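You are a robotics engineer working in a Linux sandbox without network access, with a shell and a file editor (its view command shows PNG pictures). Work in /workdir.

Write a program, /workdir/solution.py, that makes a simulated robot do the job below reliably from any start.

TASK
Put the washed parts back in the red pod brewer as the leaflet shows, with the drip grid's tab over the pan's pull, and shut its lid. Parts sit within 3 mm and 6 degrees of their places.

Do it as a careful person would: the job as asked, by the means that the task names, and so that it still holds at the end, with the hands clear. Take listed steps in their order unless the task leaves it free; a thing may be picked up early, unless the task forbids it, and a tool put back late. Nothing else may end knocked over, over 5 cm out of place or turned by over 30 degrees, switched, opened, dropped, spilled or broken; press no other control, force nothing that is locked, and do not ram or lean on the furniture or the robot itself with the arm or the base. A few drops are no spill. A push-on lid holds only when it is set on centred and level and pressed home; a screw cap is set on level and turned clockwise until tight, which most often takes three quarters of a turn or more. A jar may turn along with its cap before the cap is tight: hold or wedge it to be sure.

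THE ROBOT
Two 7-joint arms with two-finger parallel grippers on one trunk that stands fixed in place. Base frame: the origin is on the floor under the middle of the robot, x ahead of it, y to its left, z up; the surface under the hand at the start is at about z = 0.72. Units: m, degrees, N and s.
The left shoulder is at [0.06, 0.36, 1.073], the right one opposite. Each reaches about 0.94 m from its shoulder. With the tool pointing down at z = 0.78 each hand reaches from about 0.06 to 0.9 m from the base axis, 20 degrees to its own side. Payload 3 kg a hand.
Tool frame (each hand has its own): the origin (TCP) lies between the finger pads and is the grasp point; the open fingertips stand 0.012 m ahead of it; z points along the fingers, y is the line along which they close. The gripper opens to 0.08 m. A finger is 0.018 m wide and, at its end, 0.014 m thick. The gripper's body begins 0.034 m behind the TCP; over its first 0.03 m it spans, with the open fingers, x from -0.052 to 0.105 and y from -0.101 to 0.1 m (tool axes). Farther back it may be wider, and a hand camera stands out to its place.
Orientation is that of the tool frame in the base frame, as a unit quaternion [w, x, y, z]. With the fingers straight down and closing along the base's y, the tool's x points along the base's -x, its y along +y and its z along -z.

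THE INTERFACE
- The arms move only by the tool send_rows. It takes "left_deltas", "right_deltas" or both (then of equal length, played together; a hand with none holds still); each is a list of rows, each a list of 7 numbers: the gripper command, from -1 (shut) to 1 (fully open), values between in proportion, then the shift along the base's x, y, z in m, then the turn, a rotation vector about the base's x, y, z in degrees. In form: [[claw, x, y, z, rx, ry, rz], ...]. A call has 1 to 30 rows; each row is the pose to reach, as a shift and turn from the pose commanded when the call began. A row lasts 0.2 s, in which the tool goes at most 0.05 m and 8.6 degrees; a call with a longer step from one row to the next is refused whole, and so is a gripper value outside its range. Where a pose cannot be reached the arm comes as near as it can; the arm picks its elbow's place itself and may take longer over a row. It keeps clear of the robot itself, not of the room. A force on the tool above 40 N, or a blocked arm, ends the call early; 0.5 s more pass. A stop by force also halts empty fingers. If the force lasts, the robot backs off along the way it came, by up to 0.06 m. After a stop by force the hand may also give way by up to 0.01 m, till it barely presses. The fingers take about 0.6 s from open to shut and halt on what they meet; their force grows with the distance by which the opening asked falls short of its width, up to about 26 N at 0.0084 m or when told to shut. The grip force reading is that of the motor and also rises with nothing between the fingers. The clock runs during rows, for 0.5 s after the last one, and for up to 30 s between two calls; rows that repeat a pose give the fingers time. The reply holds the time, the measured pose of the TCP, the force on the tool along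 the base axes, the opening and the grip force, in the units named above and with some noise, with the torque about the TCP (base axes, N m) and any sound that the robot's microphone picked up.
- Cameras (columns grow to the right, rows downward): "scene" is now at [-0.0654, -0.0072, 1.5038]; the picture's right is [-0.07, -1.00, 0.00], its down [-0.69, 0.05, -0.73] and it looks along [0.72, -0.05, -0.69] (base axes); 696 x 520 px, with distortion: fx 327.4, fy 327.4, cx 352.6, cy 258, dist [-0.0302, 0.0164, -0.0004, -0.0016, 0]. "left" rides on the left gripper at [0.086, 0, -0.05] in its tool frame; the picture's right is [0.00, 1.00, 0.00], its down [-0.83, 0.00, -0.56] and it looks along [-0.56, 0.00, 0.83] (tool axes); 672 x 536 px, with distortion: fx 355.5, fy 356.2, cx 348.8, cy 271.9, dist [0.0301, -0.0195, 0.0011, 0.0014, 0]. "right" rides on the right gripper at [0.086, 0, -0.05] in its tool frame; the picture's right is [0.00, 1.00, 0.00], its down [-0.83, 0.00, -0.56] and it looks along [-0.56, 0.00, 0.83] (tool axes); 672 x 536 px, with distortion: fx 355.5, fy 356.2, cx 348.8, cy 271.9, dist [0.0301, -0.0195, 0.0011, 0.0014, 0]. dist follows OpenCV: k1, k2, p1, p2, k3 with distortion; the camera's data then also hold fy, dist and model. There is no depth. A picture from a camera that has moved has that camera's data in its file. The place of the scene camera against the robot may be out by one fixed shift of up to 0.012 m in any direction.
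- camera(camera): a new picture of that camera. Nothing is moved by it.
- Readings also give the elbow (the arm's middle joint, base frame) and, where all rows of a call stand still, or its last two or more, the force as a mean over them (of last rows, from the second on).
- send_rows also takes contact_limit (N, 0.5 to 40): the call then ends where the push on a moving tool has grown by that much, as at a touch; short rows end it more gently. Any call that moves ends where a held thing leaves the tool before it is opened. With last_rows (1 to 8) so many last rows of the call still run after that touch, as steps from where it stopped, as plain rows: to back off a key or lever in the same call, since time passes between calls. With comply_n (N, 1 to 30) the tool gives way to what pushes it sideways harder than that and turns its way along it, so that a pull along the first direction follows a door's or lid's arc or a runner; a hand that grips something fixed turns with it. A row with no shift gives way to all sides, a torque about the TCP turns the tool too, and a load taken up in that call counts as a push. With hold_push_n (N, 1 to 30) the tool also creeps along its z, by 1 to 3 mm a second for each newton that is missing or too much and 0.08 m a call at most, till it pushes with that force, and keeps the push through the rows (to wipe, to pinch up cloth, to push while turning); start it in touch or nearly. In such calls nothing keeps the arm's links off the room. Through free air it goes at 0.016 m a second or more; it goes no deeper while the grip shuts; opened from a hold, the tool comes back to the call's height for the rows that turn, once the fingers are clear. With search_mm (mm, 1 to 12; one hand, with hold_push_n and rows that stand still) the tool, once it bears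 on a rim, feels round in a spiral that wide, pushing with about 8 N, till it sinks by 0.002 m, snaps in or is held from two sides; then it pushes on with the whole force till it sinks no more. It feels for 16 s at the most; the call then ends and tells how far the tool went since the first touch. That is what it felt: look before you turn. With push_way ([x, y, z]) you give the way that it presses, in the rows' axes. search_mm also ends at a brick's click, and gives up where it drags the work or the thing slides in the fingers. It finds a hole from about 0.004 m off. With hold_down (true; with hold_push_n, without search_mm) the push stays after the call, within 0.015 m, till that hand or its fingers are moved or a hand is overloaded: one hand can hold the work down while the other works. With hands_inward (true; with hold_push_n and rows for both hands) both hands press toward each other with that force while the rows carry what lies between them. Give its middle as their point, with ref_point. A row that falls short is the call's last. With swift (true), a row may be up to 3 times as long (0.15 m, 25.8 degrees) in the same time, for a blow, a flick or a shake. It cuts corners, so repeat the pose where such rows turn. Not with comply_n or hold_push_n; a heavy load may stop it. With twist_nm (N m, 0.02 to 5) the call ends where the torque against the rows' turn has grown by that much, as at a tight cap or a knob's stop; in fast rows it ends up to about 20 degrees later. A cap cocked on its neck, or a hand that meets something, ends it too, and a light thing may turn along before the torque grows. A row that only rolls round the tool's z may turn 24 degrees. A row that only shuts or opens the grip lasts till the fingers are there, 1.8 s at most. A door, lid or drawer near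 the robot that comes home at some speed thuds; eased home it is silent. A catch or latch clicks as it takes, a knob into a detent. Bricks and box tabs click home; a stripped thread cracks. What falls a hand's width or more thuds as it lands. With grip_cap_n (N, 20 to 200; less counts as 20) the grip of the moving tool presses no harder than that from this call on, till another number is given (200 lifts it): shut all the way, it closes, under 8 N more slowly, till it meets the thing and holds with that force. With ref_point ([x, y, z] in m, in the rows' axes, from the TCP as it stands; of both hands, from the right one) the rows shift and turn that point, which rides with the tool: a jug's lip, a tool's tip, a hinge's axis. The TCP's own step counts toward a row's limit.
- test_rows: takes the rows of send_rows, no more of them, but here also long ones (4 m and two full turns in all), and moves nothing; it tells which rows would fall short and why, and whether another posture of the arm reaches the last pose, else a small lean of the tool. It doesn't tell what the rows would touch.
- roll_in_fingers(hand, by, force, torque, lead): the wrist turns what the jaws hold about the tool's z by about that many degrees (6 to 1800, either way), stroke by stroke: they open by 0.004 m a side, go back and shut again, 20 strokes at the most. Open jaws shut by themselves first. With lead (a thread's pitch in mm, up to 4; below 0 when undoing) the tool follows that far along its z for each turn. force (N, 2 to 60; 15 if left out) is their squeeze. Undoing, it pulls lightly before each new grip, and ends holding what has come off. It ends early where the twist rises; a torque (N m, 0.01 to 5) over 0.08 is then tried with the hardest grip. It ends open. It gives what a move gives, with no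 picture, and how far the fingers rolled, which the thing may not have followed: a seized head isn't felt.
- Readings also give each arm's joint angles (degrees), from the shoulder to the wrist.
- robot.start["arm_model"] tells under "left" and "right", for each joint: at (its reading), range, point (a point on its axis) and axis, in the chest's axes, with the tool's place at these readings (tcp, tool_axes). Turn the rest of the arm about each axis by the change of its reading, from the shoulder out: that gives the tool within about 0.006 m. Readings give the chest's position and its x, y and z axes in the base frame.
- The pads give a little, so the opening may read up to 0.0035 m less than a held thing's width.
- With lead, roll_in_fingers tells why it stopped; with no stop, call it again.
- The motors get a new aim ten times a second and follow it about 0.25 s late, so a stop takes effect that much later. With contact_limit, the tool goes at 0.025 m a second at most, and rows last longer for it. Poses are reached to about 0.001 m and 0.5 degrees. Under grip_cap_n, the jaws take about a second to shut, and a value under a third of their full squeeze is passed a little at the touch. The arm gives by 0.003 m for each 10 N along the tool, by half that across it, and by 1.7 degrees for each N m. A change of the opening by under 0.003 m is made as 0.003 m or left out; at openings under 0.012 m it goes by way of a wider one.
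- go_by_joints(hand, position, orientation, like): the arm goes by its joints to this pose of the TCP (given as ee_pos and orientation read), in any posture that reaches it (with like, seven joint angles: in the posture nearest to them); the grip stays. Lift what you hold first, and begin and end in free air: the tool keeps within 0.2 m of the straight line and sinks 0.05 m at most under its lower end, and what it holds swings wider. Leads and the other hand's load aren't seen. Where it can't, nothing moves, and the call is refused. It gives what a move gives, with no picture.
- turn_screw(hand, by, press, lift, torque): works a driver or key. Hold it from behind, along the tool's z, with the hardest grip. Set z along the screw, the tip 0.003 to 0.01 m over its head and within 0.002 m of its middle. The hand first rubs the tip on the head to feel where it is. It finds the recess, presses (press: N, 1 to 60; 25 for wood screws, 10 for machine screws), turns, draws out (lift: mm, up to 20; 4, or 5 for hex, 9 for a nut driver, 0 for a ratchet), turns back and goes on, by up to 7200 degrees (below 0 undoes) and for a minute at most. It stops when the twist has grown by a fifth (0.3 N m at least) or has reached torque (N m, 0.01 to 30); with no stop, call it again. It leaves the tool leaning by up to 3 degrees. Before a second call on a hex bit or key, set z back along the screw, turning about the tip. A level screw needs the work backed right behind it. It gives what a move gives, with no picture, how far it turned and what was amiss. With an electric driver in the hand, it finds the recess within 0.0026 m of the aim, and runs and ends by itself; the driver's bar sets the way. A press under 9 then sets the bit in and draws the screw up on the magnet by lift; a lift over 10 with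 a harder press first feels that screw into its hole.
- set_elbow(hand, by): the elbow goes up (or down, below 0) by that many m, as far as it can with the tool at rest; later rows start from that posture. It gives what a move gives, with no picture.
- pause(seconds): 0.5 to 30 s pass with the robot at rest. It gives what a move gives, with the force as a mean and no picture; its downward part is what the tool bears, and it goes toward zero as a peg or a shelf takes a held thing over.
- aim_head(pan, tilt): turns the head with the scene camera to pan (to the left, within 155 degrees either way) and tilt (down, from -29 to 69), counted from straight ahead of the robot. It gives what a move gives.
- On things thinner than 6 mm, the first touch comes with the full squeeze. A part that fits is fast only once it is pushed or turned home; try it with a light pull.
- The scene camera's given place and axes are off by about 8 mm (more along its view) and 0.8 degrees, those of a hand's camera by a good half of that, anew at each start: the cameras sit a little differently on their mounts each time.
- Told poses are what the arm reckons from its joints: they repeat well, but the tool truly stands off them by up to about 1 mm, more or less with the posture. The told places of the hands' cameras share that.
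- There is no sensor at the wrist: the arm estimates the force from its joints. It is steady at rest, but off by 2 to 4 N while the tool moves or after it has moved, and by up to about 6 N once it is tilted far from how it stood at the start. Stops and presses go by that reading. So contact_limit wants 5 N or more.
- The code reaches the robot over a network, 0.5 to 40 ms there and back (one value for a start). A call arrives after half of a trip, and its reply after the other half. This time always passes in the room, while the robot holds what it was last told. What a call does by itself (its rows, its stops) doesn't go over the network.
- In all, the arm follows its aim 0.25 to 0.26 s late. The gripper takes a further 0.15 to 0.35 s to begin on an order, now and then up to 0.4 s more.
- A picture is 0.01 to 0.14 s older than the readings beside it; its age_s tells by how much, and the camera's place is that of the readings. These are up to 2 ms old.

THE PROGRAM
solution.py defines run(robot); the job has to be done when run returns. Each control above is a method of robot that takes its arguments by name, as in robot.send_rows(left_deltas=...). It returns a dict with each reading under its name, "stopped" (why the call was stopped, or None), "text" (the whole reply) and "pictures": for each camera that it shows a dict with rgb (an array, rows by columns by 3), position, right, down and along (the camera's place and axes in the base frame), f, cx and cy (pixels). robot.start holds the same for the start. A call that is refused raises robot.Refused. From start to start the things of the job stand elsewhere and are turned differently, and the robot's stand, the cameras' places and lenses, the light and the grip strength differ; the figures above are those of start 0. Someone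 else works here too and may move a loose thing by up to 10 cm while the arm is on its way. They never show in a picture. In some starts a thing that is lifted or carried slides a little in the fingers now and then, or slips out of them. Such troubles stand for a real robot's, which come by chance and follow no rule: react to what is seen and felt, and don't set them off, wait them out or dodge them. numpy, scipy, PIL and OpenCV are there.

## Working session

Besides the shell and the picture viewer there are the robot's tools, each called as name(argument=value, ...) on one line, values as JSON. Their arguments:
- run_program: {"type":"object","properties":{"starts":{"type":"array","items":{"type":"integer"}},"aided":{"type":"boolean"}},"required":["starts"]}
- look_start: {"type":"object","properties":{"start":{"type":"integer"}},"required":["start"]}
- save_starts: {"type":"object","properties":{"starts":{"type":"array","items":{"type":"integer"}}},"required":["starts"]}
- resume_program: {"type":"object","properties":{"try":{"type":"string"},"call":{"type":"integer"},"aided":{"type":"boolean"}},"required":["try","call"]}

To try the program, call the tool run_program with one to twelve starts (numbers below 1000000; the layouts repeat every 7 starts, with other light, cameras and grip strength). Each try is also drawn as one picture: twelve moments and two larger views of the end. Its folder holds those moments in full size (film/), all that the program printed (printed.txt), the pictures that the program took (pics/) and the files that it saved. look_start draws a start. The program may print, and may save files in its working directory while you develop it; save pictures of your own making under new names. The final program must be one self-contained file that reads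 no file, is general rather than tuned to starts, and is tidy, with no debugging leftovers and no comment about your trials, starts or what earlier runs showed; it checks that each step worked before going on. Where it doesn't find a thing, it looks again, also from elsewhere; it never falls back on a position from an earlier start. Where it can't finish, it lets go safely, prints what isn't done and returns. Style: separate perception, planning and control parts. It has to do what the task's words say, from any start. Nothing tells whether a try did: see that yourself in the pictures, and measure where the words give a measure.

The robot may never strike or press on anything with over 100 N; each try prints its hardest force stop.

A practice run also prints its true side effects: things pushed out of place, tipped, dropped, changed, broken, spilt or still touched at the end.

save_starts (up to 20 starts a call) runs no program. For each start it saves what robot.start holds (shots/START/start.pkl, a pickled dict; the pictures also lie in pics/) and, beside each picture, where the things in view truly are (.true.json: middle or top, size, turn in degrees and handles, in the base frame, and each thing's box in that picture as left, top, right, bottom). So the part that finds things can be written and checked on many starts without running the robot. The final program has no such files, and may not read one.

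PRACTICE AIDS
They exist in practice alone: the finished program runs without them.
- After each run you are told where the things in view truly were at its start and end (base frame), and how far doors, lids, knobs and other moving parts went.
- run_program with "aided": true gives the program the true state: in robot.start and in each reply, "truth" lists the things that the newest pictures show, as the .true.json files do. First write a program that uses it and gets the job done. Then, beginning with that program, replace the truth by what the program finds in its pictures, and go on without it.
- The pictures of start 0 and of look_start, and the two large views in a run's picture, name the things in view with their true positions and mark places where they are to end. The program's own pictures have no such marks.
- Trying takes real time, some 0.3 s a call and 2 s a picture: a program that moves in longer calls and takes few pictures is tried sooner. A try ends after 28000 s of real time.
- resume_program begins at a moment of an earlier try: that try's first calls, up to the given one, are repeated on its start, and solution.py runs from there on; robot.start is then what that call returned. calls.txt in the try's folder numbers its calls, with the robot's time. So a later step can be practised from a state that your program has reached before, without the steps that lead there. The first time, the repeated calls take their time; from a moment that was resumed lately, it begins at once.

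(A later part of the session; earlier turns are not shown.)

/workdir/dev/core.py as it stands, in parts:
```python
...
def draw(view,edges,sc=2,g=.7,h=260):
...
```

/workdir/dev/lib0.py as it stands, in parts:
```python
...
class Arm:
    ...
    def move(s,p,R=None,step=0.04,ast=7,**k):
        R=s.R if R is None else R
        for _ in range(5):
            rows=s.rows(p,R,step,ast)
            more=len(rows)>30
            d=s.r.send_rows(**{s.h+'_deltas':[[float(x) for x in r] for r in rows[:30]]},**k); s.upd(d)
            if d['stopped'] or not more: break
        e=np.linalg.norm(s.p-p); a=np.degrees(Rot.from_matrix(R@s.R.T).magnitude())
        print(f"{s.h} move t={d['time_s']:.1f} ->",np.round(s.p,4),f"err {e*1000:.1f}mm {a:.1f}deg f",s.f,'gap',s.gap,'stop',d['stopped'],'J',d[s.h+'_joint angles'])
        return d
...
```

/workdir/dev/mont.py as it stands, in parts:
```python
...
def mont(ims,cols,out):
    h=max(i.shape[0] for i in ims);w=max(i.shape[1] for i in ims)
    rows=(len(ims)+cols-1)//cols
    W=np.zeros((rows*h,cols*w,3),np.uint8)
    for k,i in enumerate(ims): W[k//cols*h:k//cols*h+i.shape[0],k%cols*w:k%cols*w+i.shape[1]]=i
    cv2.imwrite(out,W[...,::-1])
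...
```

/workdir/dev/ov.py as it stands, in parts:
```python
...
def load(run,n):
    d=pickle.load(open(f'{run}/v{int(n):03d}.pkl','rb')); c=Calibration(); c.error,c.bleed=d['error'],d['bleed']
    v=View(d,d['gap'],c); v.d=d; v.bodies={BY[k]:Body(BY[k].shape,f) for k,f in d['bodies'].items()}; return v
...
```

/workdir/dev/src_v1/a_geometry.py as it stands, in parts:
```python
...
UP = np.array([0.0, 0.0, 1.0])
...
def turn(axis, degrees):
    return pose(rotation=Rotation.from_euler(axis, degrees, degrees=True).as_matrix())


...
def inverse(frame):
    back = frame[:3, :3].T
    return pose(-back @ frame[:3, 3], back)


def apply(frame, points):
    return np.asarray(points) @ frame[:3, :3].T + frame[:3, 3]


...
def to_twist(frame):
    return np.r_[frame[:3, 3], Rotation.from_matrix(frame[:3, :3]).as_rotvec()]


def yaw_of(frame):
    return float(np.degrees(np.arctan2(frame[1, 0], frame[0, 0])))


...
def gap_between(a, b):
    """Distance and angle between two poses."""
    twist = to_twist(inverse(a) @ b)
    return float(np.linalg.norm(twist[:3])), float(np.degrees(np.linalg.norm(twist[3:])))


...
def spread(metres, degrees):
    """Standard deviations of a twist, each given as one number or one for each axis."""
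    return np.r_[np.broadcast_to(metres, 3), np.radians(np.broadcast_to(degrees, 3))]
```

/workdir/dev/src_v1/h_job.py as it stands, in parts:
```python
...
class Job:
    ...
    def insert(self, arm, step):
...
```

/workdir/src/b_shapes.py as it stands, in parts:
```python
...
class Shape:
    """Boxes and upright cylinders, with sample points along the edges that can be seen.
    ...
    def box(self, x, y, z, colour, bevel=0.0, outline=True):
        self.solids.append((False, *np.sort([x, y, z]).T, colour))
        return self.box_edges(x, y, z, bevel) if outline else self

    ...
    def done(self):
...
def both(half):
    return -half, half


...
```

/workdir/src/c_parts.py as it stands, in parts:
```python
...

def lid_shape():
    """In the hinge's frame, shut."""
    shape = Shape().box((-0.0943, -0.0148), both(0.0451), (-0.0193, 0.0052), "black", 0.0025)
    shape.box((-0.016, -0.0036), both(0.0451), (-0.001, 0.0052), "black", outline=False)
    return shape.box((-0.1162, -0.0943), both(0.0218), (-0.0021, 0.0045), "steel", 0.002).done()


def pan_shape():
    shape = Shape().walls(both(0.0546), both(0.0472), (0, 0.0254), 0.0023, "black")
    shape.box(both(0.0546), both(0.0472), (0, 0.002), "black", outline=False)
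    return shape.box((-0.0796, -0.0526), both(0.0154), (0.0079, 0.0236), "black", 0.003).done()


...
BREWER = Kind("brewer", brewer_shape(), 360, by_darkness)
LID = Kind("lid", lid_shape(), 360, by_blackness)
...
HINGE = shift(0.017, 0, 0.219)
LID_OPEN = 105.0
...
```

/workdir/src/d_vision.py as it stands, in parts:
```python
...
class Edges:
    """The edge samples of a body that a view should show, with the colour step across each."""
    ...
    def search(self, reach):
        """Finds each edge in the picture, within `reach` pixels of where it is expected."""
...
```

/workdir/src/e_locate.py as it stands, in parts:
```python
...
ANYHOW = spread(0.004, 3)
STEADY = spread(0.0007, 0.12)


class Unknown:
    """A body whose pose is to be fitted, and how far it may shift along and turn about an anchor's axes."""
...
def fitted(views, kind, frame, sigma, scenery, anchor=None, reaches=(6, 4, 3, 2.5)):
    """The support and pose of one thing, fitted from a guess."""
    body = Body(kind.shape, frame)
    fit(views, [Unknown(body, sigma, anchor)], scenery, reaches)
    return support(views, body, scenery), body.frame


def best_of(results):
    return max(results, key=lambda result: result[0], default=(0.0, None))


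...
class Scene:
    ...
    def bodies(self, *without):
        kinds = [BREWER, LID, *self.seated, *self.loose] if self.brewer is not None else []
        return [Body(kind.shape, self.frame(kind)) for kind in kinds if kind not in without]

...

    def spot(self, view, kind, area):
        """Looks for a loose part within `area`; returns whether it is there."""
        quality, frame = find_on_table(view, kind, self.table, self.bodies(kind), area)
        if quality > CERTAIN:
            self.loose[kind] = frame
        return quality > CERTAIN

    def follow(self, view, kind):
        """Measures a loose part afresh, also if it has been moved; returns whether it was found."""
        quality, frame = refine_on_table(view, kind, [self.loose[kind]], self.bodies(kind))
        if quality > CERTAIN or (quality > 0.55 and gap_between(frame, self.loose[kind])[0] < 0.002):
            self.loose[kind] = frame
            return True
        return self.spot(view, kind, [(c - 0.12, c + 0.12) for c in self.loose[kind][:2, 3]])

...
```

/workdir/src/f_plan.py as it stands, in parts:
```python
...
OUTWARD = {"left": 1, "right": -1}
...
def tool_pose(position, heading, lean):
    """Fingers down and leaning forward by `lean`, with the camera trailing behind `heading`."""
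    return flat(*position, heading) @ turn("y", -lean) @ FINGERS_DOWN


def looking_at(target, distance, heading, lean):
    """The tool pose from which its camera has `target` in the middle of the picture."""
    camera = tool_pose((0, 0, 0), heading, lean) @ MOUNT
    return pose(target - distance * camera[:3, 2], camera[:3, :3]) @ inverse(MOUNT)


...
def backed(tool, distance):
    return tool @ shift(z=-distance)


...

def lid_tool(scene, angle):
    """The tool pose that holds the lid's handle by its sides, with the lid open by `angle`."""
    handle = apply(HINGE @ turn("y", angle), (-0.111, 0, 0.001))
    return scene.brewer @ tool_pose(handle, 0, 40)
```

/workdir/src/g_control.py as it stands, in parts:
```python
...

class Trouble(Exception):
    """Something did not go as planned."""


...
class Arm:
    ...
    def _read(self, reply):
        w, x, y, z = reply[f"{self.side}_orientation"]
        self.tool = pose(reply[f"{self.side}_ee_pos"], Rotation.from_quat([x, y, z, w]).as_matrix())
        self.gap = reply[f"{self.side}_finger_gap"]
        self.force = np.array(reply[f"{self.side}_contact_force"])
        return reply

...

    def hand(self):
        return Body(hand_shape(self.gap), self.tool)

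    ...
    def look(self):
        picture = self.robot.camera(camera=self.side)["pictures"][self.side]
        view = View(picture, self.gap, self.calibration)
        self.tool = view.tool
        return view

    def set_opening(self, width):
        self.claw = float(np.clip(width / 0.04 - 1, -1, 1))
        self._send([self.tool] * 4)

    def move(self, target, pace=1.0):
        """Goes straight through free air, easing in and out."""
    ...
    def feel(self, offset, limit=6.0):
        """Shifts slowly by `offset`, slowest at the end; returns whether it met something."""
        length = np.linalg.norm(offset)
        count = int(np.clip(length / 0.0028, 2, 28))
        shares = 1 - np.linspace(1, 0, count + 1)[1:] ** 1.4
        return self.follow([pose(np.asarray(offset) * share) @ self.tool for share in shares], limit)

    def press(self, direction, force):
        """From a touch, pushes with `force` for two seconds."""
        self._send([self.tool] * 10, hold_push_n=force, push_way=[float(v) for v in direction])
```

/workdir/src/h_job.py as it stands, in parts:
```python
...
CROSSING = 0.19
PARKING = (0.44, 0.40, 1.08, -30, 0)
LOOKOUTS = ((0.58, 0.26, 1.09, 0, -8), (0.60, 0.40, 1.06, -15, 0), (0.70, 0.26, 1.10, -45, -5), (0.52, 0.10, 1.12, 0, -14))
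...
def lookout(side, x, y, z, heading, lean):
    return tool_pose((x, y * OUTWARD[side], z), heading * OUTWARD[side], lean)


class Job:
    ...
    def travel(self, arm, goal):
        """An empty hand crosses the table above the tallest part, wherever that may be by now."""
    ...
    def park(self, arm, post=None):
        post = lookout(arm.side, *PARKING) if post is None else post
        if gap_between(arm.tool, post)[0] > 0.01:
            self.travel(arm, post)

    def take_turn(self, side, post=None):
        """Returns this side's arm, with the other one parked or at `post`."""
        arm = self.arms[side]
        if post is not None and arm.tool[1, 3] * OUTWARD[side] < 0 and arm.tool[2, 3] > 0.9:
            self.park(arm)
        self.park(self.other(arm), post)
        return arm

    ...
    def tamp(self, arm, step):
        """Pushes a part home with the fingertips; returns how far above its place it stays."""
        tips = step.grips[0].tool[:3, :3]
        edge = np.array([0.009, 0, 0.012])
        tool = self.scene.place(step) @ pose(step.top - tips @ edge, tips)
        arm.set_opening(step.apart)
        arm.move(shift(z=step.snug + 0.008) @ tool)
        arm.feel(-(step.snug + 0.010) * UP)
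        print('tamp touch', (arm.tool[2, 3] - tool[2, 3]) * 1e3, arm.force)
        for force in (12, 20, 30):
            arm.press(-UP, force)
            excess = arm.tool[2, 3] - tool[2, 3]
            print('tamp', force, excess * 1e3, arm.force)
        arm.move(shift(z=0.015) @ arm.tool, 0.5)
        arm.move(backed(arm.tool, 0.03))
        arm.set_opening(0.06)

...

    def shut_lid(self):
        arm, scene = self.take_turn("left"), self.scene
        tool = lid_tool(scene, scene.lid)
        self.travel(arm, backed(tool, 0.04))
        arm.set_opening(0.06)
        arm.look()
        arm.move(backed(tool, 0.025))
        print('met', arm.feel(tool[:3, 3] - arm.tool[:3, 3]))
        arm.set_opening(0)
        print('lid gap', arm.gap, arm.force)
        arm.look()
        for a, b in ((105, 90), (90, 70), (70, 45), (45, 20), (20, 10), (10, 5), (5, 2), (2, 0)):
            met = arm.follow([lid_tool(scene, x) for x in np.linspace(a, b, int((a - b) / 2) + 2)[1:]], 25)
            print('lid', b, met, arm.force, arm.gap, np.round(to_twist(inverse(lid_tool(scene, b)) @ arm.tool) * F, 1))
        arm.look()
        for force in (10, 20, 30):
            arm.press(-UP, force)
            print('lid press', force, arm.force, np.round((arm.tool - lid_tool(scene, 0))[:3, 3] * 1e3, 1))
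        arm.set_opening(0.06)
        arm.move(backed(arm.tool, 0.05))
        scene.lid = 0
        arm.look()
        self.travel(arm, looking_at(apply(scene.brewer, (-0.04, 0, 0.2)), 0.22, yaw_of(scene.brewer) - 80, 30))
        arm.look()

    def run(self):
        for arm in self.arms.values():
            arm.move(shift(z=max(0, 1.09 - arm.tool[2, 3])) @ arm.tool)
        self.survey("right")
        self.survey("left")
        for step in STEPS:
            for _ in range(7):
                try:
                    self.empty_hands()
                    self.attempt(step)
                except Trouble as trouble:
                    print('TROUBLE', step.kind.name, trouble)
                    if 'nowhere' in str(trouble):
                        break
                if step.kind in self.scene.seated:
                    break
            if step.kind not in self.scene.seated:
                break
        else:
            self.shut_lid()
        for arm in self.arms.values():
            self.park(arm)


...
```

```bash
cd /workdir && cat > dev/t1.py <<'E'
import sys; sys.path.insert(0,'/workdir/dev')
from ov import *
run='/workdir/runs/016_start0'
ims=[]
for n in (1,2,4,5):
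    v=load(run,n); es=[Edges(v,v.bodies[k],[b for kk,b in v.bodies.items() if kk is not k]).search(2.5) for k in (LID,BREWER)]
    ims.append(draw(v,es,1.4,.6,0))
mont(ims,2,'/workdir/dev/m.png')
E
python3 dev/t1.py; cat runs/016_start0/joints.txt | cut -c1-170
```

```text
373 v0 left [0.44 0.4  1.08] h -30 lean 0 [73.6, -72.8, -58.4, 141.3, -54.6, 94.9, 11.4] [0.0459, 0.6571, 1.2079] [ 1.1  0.3 -1.1]
381 v0 left [ 0.72 -0.    1.08] h 14 lean 40 [6.8, 29.3, 32.6, 90.1, -61.5, 50.6, 82.4] [0.268, 0.29, 1.3149] [1.6 2.2 1.9]
382 v0 left [ 0.72 -0.    1.08] h 14 lean 40 [6.8, 29.3, 32.6, 90.1, -61.5, 50.6, 82.4] [0.268, 0.29, 1.3149] [1.5 2.2 1.9]
383 v1 left [ 0.73 -0.    1.07] h 15 lean 40 [7.3, 31.3, 31.7, 88.6, -62.4, 50.4, 82.8] [0.2769, 0.288, 1.3069] [1.3 1.6 2.1]
386 v1 left [0.75 0.   1.05] h 15 lean 40 [8.0, 34.6, 30.2, 86.2, -63.8, 49.3, 82.9] [0.29, 0.286, 1.293] [1.6 1.2 1.4]
387 v1 left [0.75 0.   1.05] h 15 lean 40 [8.2, 34.5, 30.1, 86.1, -63.8, 49.7, 82.6] [0.2899, 0.285, 1.293] [0.5 4.8 0.9]
390 v2 left [ 0.72 -0.    1.05] h 15 lean 40 [8.1, 30.5, 30.6, 91.6, -63.6, 48.9, 85.3] [0.273, 0.287, 1.309] [ 4.3  5.2 -4.4]
392 v2 left [ 0.69 -0.01  1.04] h 15 lean 40 [9.0, 26.5, 31.1, 97.7, -63.7, 48.6, 89.4] [0.2548, 0.2861, 1.3241] [ 6.6  4.5 -2.4]
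396 v2 left [ 0.65 -0.02  1.02] h 15 lean 40 [10.6, 23.8, 31.1, 104.3, -65.4, 47.5, 95.4] [0.2409, 0.2831, 1.3341] [ 7.5  5.  -1.9]
399 v2 left [ 0.62 -0.03  0.98] h 15 lean 41 [13.1, 24.7, 29.7, 108.2, -70.1, 46.5, 102.8] [0.2431, 0.2748, 1.3301] [4.6 3.3 4.6]
401 v2 left [ 0.61 -0.03  0.96] h 15 lean 40 [12.4, 26.6, 30.9, 108.7, -71.8, 46.4, 104.8] [0.2509, 0.2749, 1.324] [3.2 1.9 5.1]
402 v2 left [ 0.61 -0.03  0.95] h 15 lean 40 [12.8, 27.4, 30.2, 109.1, -73.4, 45.7, 106.5] [0.2539, 0.273, 1.3212] [ 2.1 -1.1  4.4]
403 v2 left [ 0.61 -0.03  0.95] h 15 lean 40 [13.1, 27.6, 29.9, 109.1, -74.1, 45.7, 107.0] [0.2551, 0.272, 1.32] [-2.3  1.2  8.3]
405 v2 left [ 0.61 -0.03  0.95] h 15 lean 40 [13.1, 27.7, 29.9, 109.0, -74.1, 45.6, 107.0] [0.2551, 0.272, 1.32] [-8.4  4.  18.3]
407 v3 left [ 0.61 -0.03  0.95] h 14 lean 40 [13.0, 27.6, 29.8, 109.1, -74.0, 45.3, 106.8] [0.2549, 0.2729, 1.3199] [-4.9  3.6 10.7]
410 v3 left [ 0.61 -0.03  0.95] h 14 lean 40 [13.2, 27.6, 29.6, 109.1, -74.3, 45.3, 107.1] [0.2551, 0.2721, 1.32] [-6.7  5.7 21.1]
412 v3 left [ 0.61 -0.03  0.95] h 14 lean 40 [13.3, 27.6, 29.5, 109.1, -74.5, 45.2, 107.3] [0.2551, 0.2721, 1.32] [-7.2  7.8 30. ]
415 v3 left [ 0.61 -0.03  0.95] h 15 lean 40 [13.4, 27.4, 29.4, 109.3, -74.4, 45.2, 107.4] [0.254, 0.2722, 1.32] [3.  2.4 0.3]
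416 v3 left [ 0.58 -0.04  0.97] h 14 lean 40 [13.1, 22.5, 31.5, 113.0, -70.6, 45.4, 106.3] [0.2309, 0.2759, 1.3382] [ 1.5  1.7 -0.5]
417 v3 left [ 0.58 -0.04  0.98] h 14 lean 40 [13.4, 20.9, 32.0, 113.1, -69.1, 46.8, 105.5] [0.2232, 0.2759, 1.3429] [ 3.3  2.4 -0.4]
422 v4 left [0.62 0.07 1.02] h -65 lean 30 [-49.0, 40.1, 77.5, 120.9, -35.4, 30.1, -20.2] [0.263, 0.4709, 1.303] [-0.3 -0.4  0.2]
426 v5 left [0.44 0.4  1.08] h -30 lean 0 [-126.0, 49.5, 129.2, 144.3, -37.5, 75.6, -4.0] [-0.01, 0.565, 1.3181] [ 0.5  1.3 -0.1]
```

View /workdir/dev/m.png

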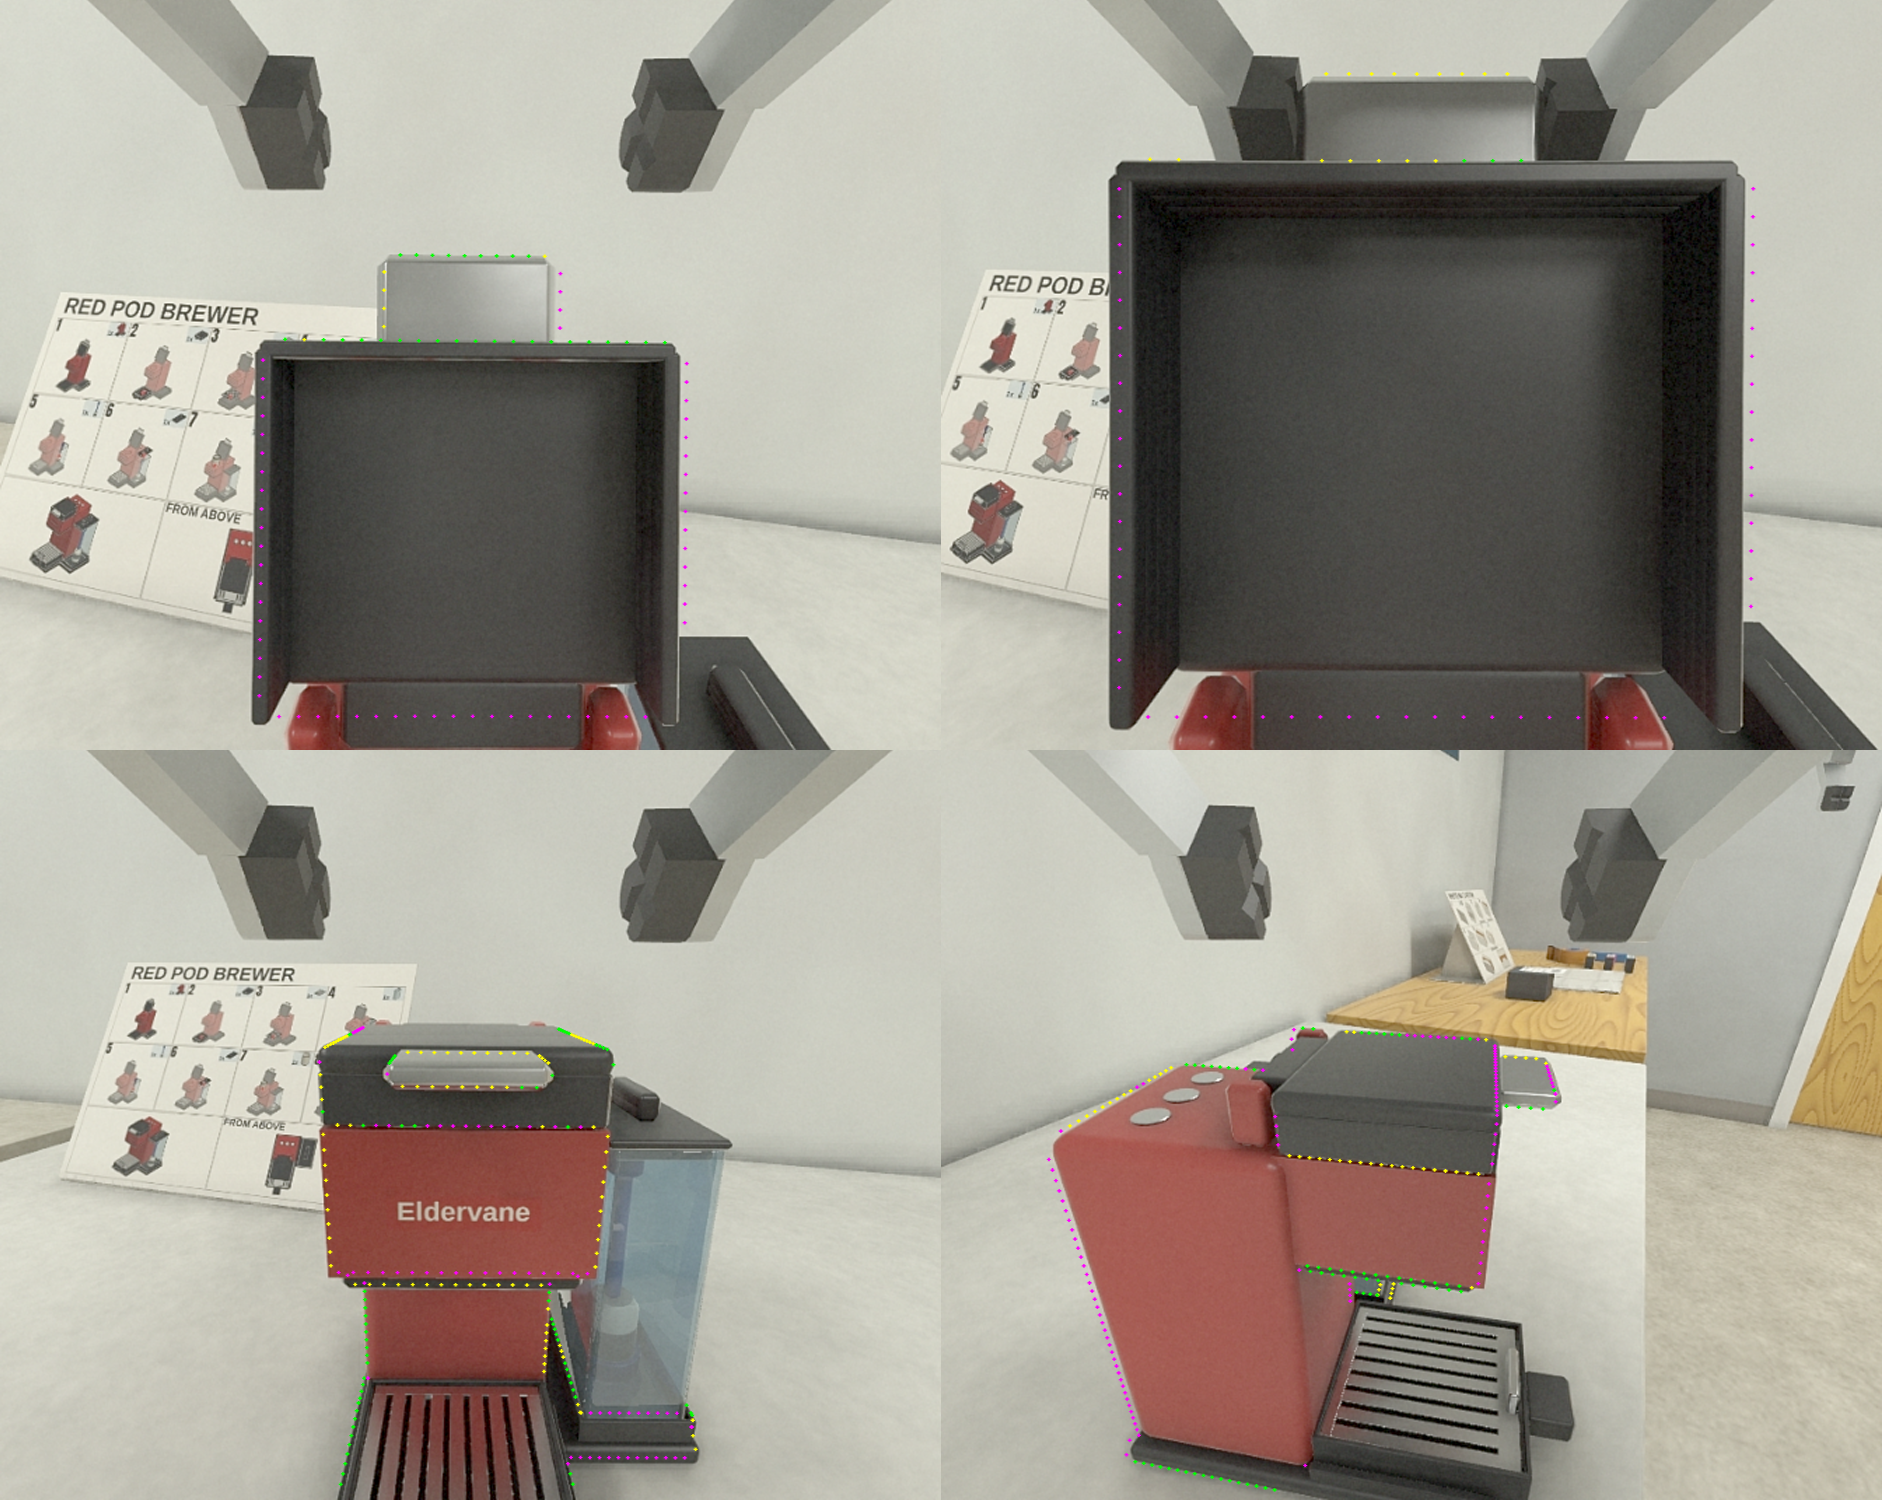

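```bash
cd /workdir && python3 - <<'E'
s=open('src/c_parts.py').read()
old=s[s.index('def lid_shape'):s.index('def pan_shape')]
s=s.replace(old,'''def lid_shape():
    """In the hinge's frame, shut."""
    shape = Shape().box((-0.0943, -0.0148), both(0.0451), (-0.001, 0.0052), "black", 0.0025)
    shape.box((-0.0943, -0.091), both(0.0451), (-0.0193, 0.002), "black", 0.001)
    for sign in (1, -1):
        shape.box((-0.0943, -0.0148), (sign * 0.042, sign * 0.0451), (-0.0193, 0.002), "black", 0.001)
    shape.box((-0.016, -0.0036), both(0.032), (-0.001, 0.0052), "black", outline=False)
    return shape.box((-0.1162, -0.0943), both(0.0218), (-0.0021, 0.0045), "steel", 0.002).done()


''')
open('src/c_parts.py','w').write(s)

s=open('src/e_locate.py').read()
s=s.replace('''    def spot(self, view, kind, area):''','''    def track_brewer(self, view):
        """Measures the brewer afresh, also if it has been shifted; returns whether it was found."""
        for reaches in ((5, 3, 2.5), (24, 16, 10, 6, 3, 2.5)):
            before = self.brewer
            for reach in reaches:
                quality, self.brewer = fitted([view], BREWER, self.brewer, SHIFTED, self.bodies(BREWER, LID), None, [reach])
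            print('track', round(quality, 2), np.round(to_twist(inverse(before) @ self.brewer) * F, 1))
            if quality > 0.6:
                return True
            self.brewer = before
        return False

    def read_lid(self, view):
        """Measures the lid's angle; returns whether the lid was found."""
        hinge, scenery = self.brewer @ HINGE, self.bodies(LID)
        quality, frame = best_of(fitted([view], LID, hinge @ turn("y", angle), HINGED, scenery, None, (8, 4, 2.5))
                                 for angle in np.linspace(0, LID_OPEN, 22))
        if quality > 0.5:
            self.lid = np.degrees(to_twist(inverse(hinge) @ frame)[4])
        print('lid', round(quality, 2), self.lid)
        return quality > 0.5

    def spot(self, view, kind, area):''')
s=s.replace('''STEADY = spread(0.0007, 0.12)
''','''STEADY = spread(0.0007, 0.12)
SHIFTED = spread((0.02, 0.02, 0.0005), (0.05, 0.05, 5))
HINGED = spread(0.0002, (0.03, 5, 0.03))
''')
open('src/e_locate.py','w').write(s)

s=open('src/f_plan.py').read()
s=s.replace('''def lid_tool(''','''def lid_view(scene):
    """The left hand's pose for seeing the lid at any angle, with the brewer under it."""
    return looking_at(apply(scene.brewer, (-0.02, 0, 0.2)), 0.30, yaw_of(scene.brewer) - 75, 25)


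def lid_tool(''')
s=s.replace("tool_pose(handle, 0, 40)","tool_pose(handle, 0, np.interp(angle, (0, LID_OPEN), (55, 30)))")
open('src/f_plan.py','w').write(s)

s=open('src/g_control.py').read()
s=s.replace('''        self.force = np.array''','''        self.joints = reply[f"{self.side}_joint angles"]
        self.force = np.array''')
s=s.replace('''    def hand(self):''','''    def is_wound_up(self):
        return max(abs(self.joints[0]), abs(self.joints[2])) > 70

    def unwind(self):
        """Returns to the posture with the elbow up, at the same pose of the tool."""
        x, y, z, w = Rotation.from_matrix(self.tool[:3, :3]).as_quat().tolist()
        try:
            self._read(self.robot.go_by_joints(hand=self.side, position=self.tool[:3, 3].tolist(),
                                               orientation=[w, x, y, z], like=ELBOW_UP))
        except self.robot.Refused as refusal:
            raise Trouble(f"the {self.side} arm cannot unwind: {refusal}") from None

    def hand(self):''')
s=s.replace('''class Trouble(''','''ELBOW_UP = [0, 10, 0, 110, 0, 80, -20]


class Trouble(''')
open('src/g_control.py','w').write(s)

s=open('src/h_job.py').read()
s=s.replace("PARKING = (0.44, 0.40, 1.08, -30, 0)","PARKING = (0.67, 0.44, 1.03, -20, 0)")
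s=s.replace('''        post = lookout(arm.side, *PARKING) if post is None else post
        if gap_between(arm.tool, post)[0] > 0.01:
            self.travel(arm, post)
''','''        parking = lookout(arm.side, *PARKING)
        if arm.is_wound_up():
            print('UNWIND', arm.side, arm.joints)
            self.travel(arm, parking)
            arm.unwind()
        post = parking if post is None else post
        if gap_between(arm.tool, post)[0] > 0.01:
            self.travel(arm, post)
''')
s=s.replace('''        if post is not None and arm.tool[1, 3] * OUTWARD[side] < 0 and arm.tool[2, 3] > 0.9:
''','''        if arm.is_wound_up() or (post is not None and arm.tool[1, 3] * OUTWARD[side] < 0 and arm.tool[2, 3] > 0.9):
''')
old=s[s.index("    def shut_lid"):s.index("    def run(self)")]
s=s.replace(old,'''    def lid_is_shut(self, arm):
        self.travel(arm, lid_view(self.scene))
        view = arm.look()
        if not (self.scene.track_brewer(view) and self.scene.read_lid(view)):
            raise Trouble("the lid cannot be made out")
        return self.scene.lid < 1.5

    def shut_lid(self):
        arm, scene = self.take_turn("left"), self.scene
        arm.set_opening(0.06)
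        if self.lid_is_shut(arm):
            return
        tool = lid_tool(scene, scene.lid)
        self.travel(arm, backed(tool, 0.03))
        print('met', arm.feel(tool[:3, 3] - arm.tool[:3, 3]))
        arm.set_opening(0)
        print('lid gap', arm.gap, arm.force)
        for a, b in ((scene.lid, 90), (90, 70), (70, 45), (45, 20), (20, 10), (10, 4)):
            met = arm.follow([lid_tool(scene, x) for x in np.linspace(a, b, int((a - b) / 2) + 2)[1:]], 25)
            print('lid', b, met, arm.force, arm.gap, np.round(to_twist(inverse(lid_tool(scene, b)) @ arm.tool) * F, 1))
        print(arm.feel(-0.012 * UP, 10), arm.force, np.round((arm.tool - lid_tool(scene, 0))[:3, 3] * 1e3, 1))
        for force in (12, 25):
            arm.press(-UP, force)
            print('lid press', force, arm.force, np.round((arm.tool - lid_tool(scene, 0))[:3, 3] * 1e3, 1))
        arm.set_opening(0.06)
        arm.move(backed(arm.tool, 0.05))
        scene.lid = 0
        print('SHUT', self.lid_is_shut(arm))

''')
s=s.replace('''        for force in (12, 20, 30):
            arm.press(-UP, force)
            excess = arm.tool[2, 3] - tool[2, 3]
            print('tamp', force, excess * 1e3, arm.force)
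''','''        for force in (12, 22, 30):
            arm.press(-UP, force)
            excess = arm.tool[2, 3] - tool[2, 3]
            print('tamp', force, excess * 1e3, arm.force)
            if excess < 0.0007:
                break
''')
s=s.replace("for _ in range(7):","for _ in range(5):")
open('src/h_job.py','w').write(s)
E
bash dev/build.sh
```

```text
(no output)
```

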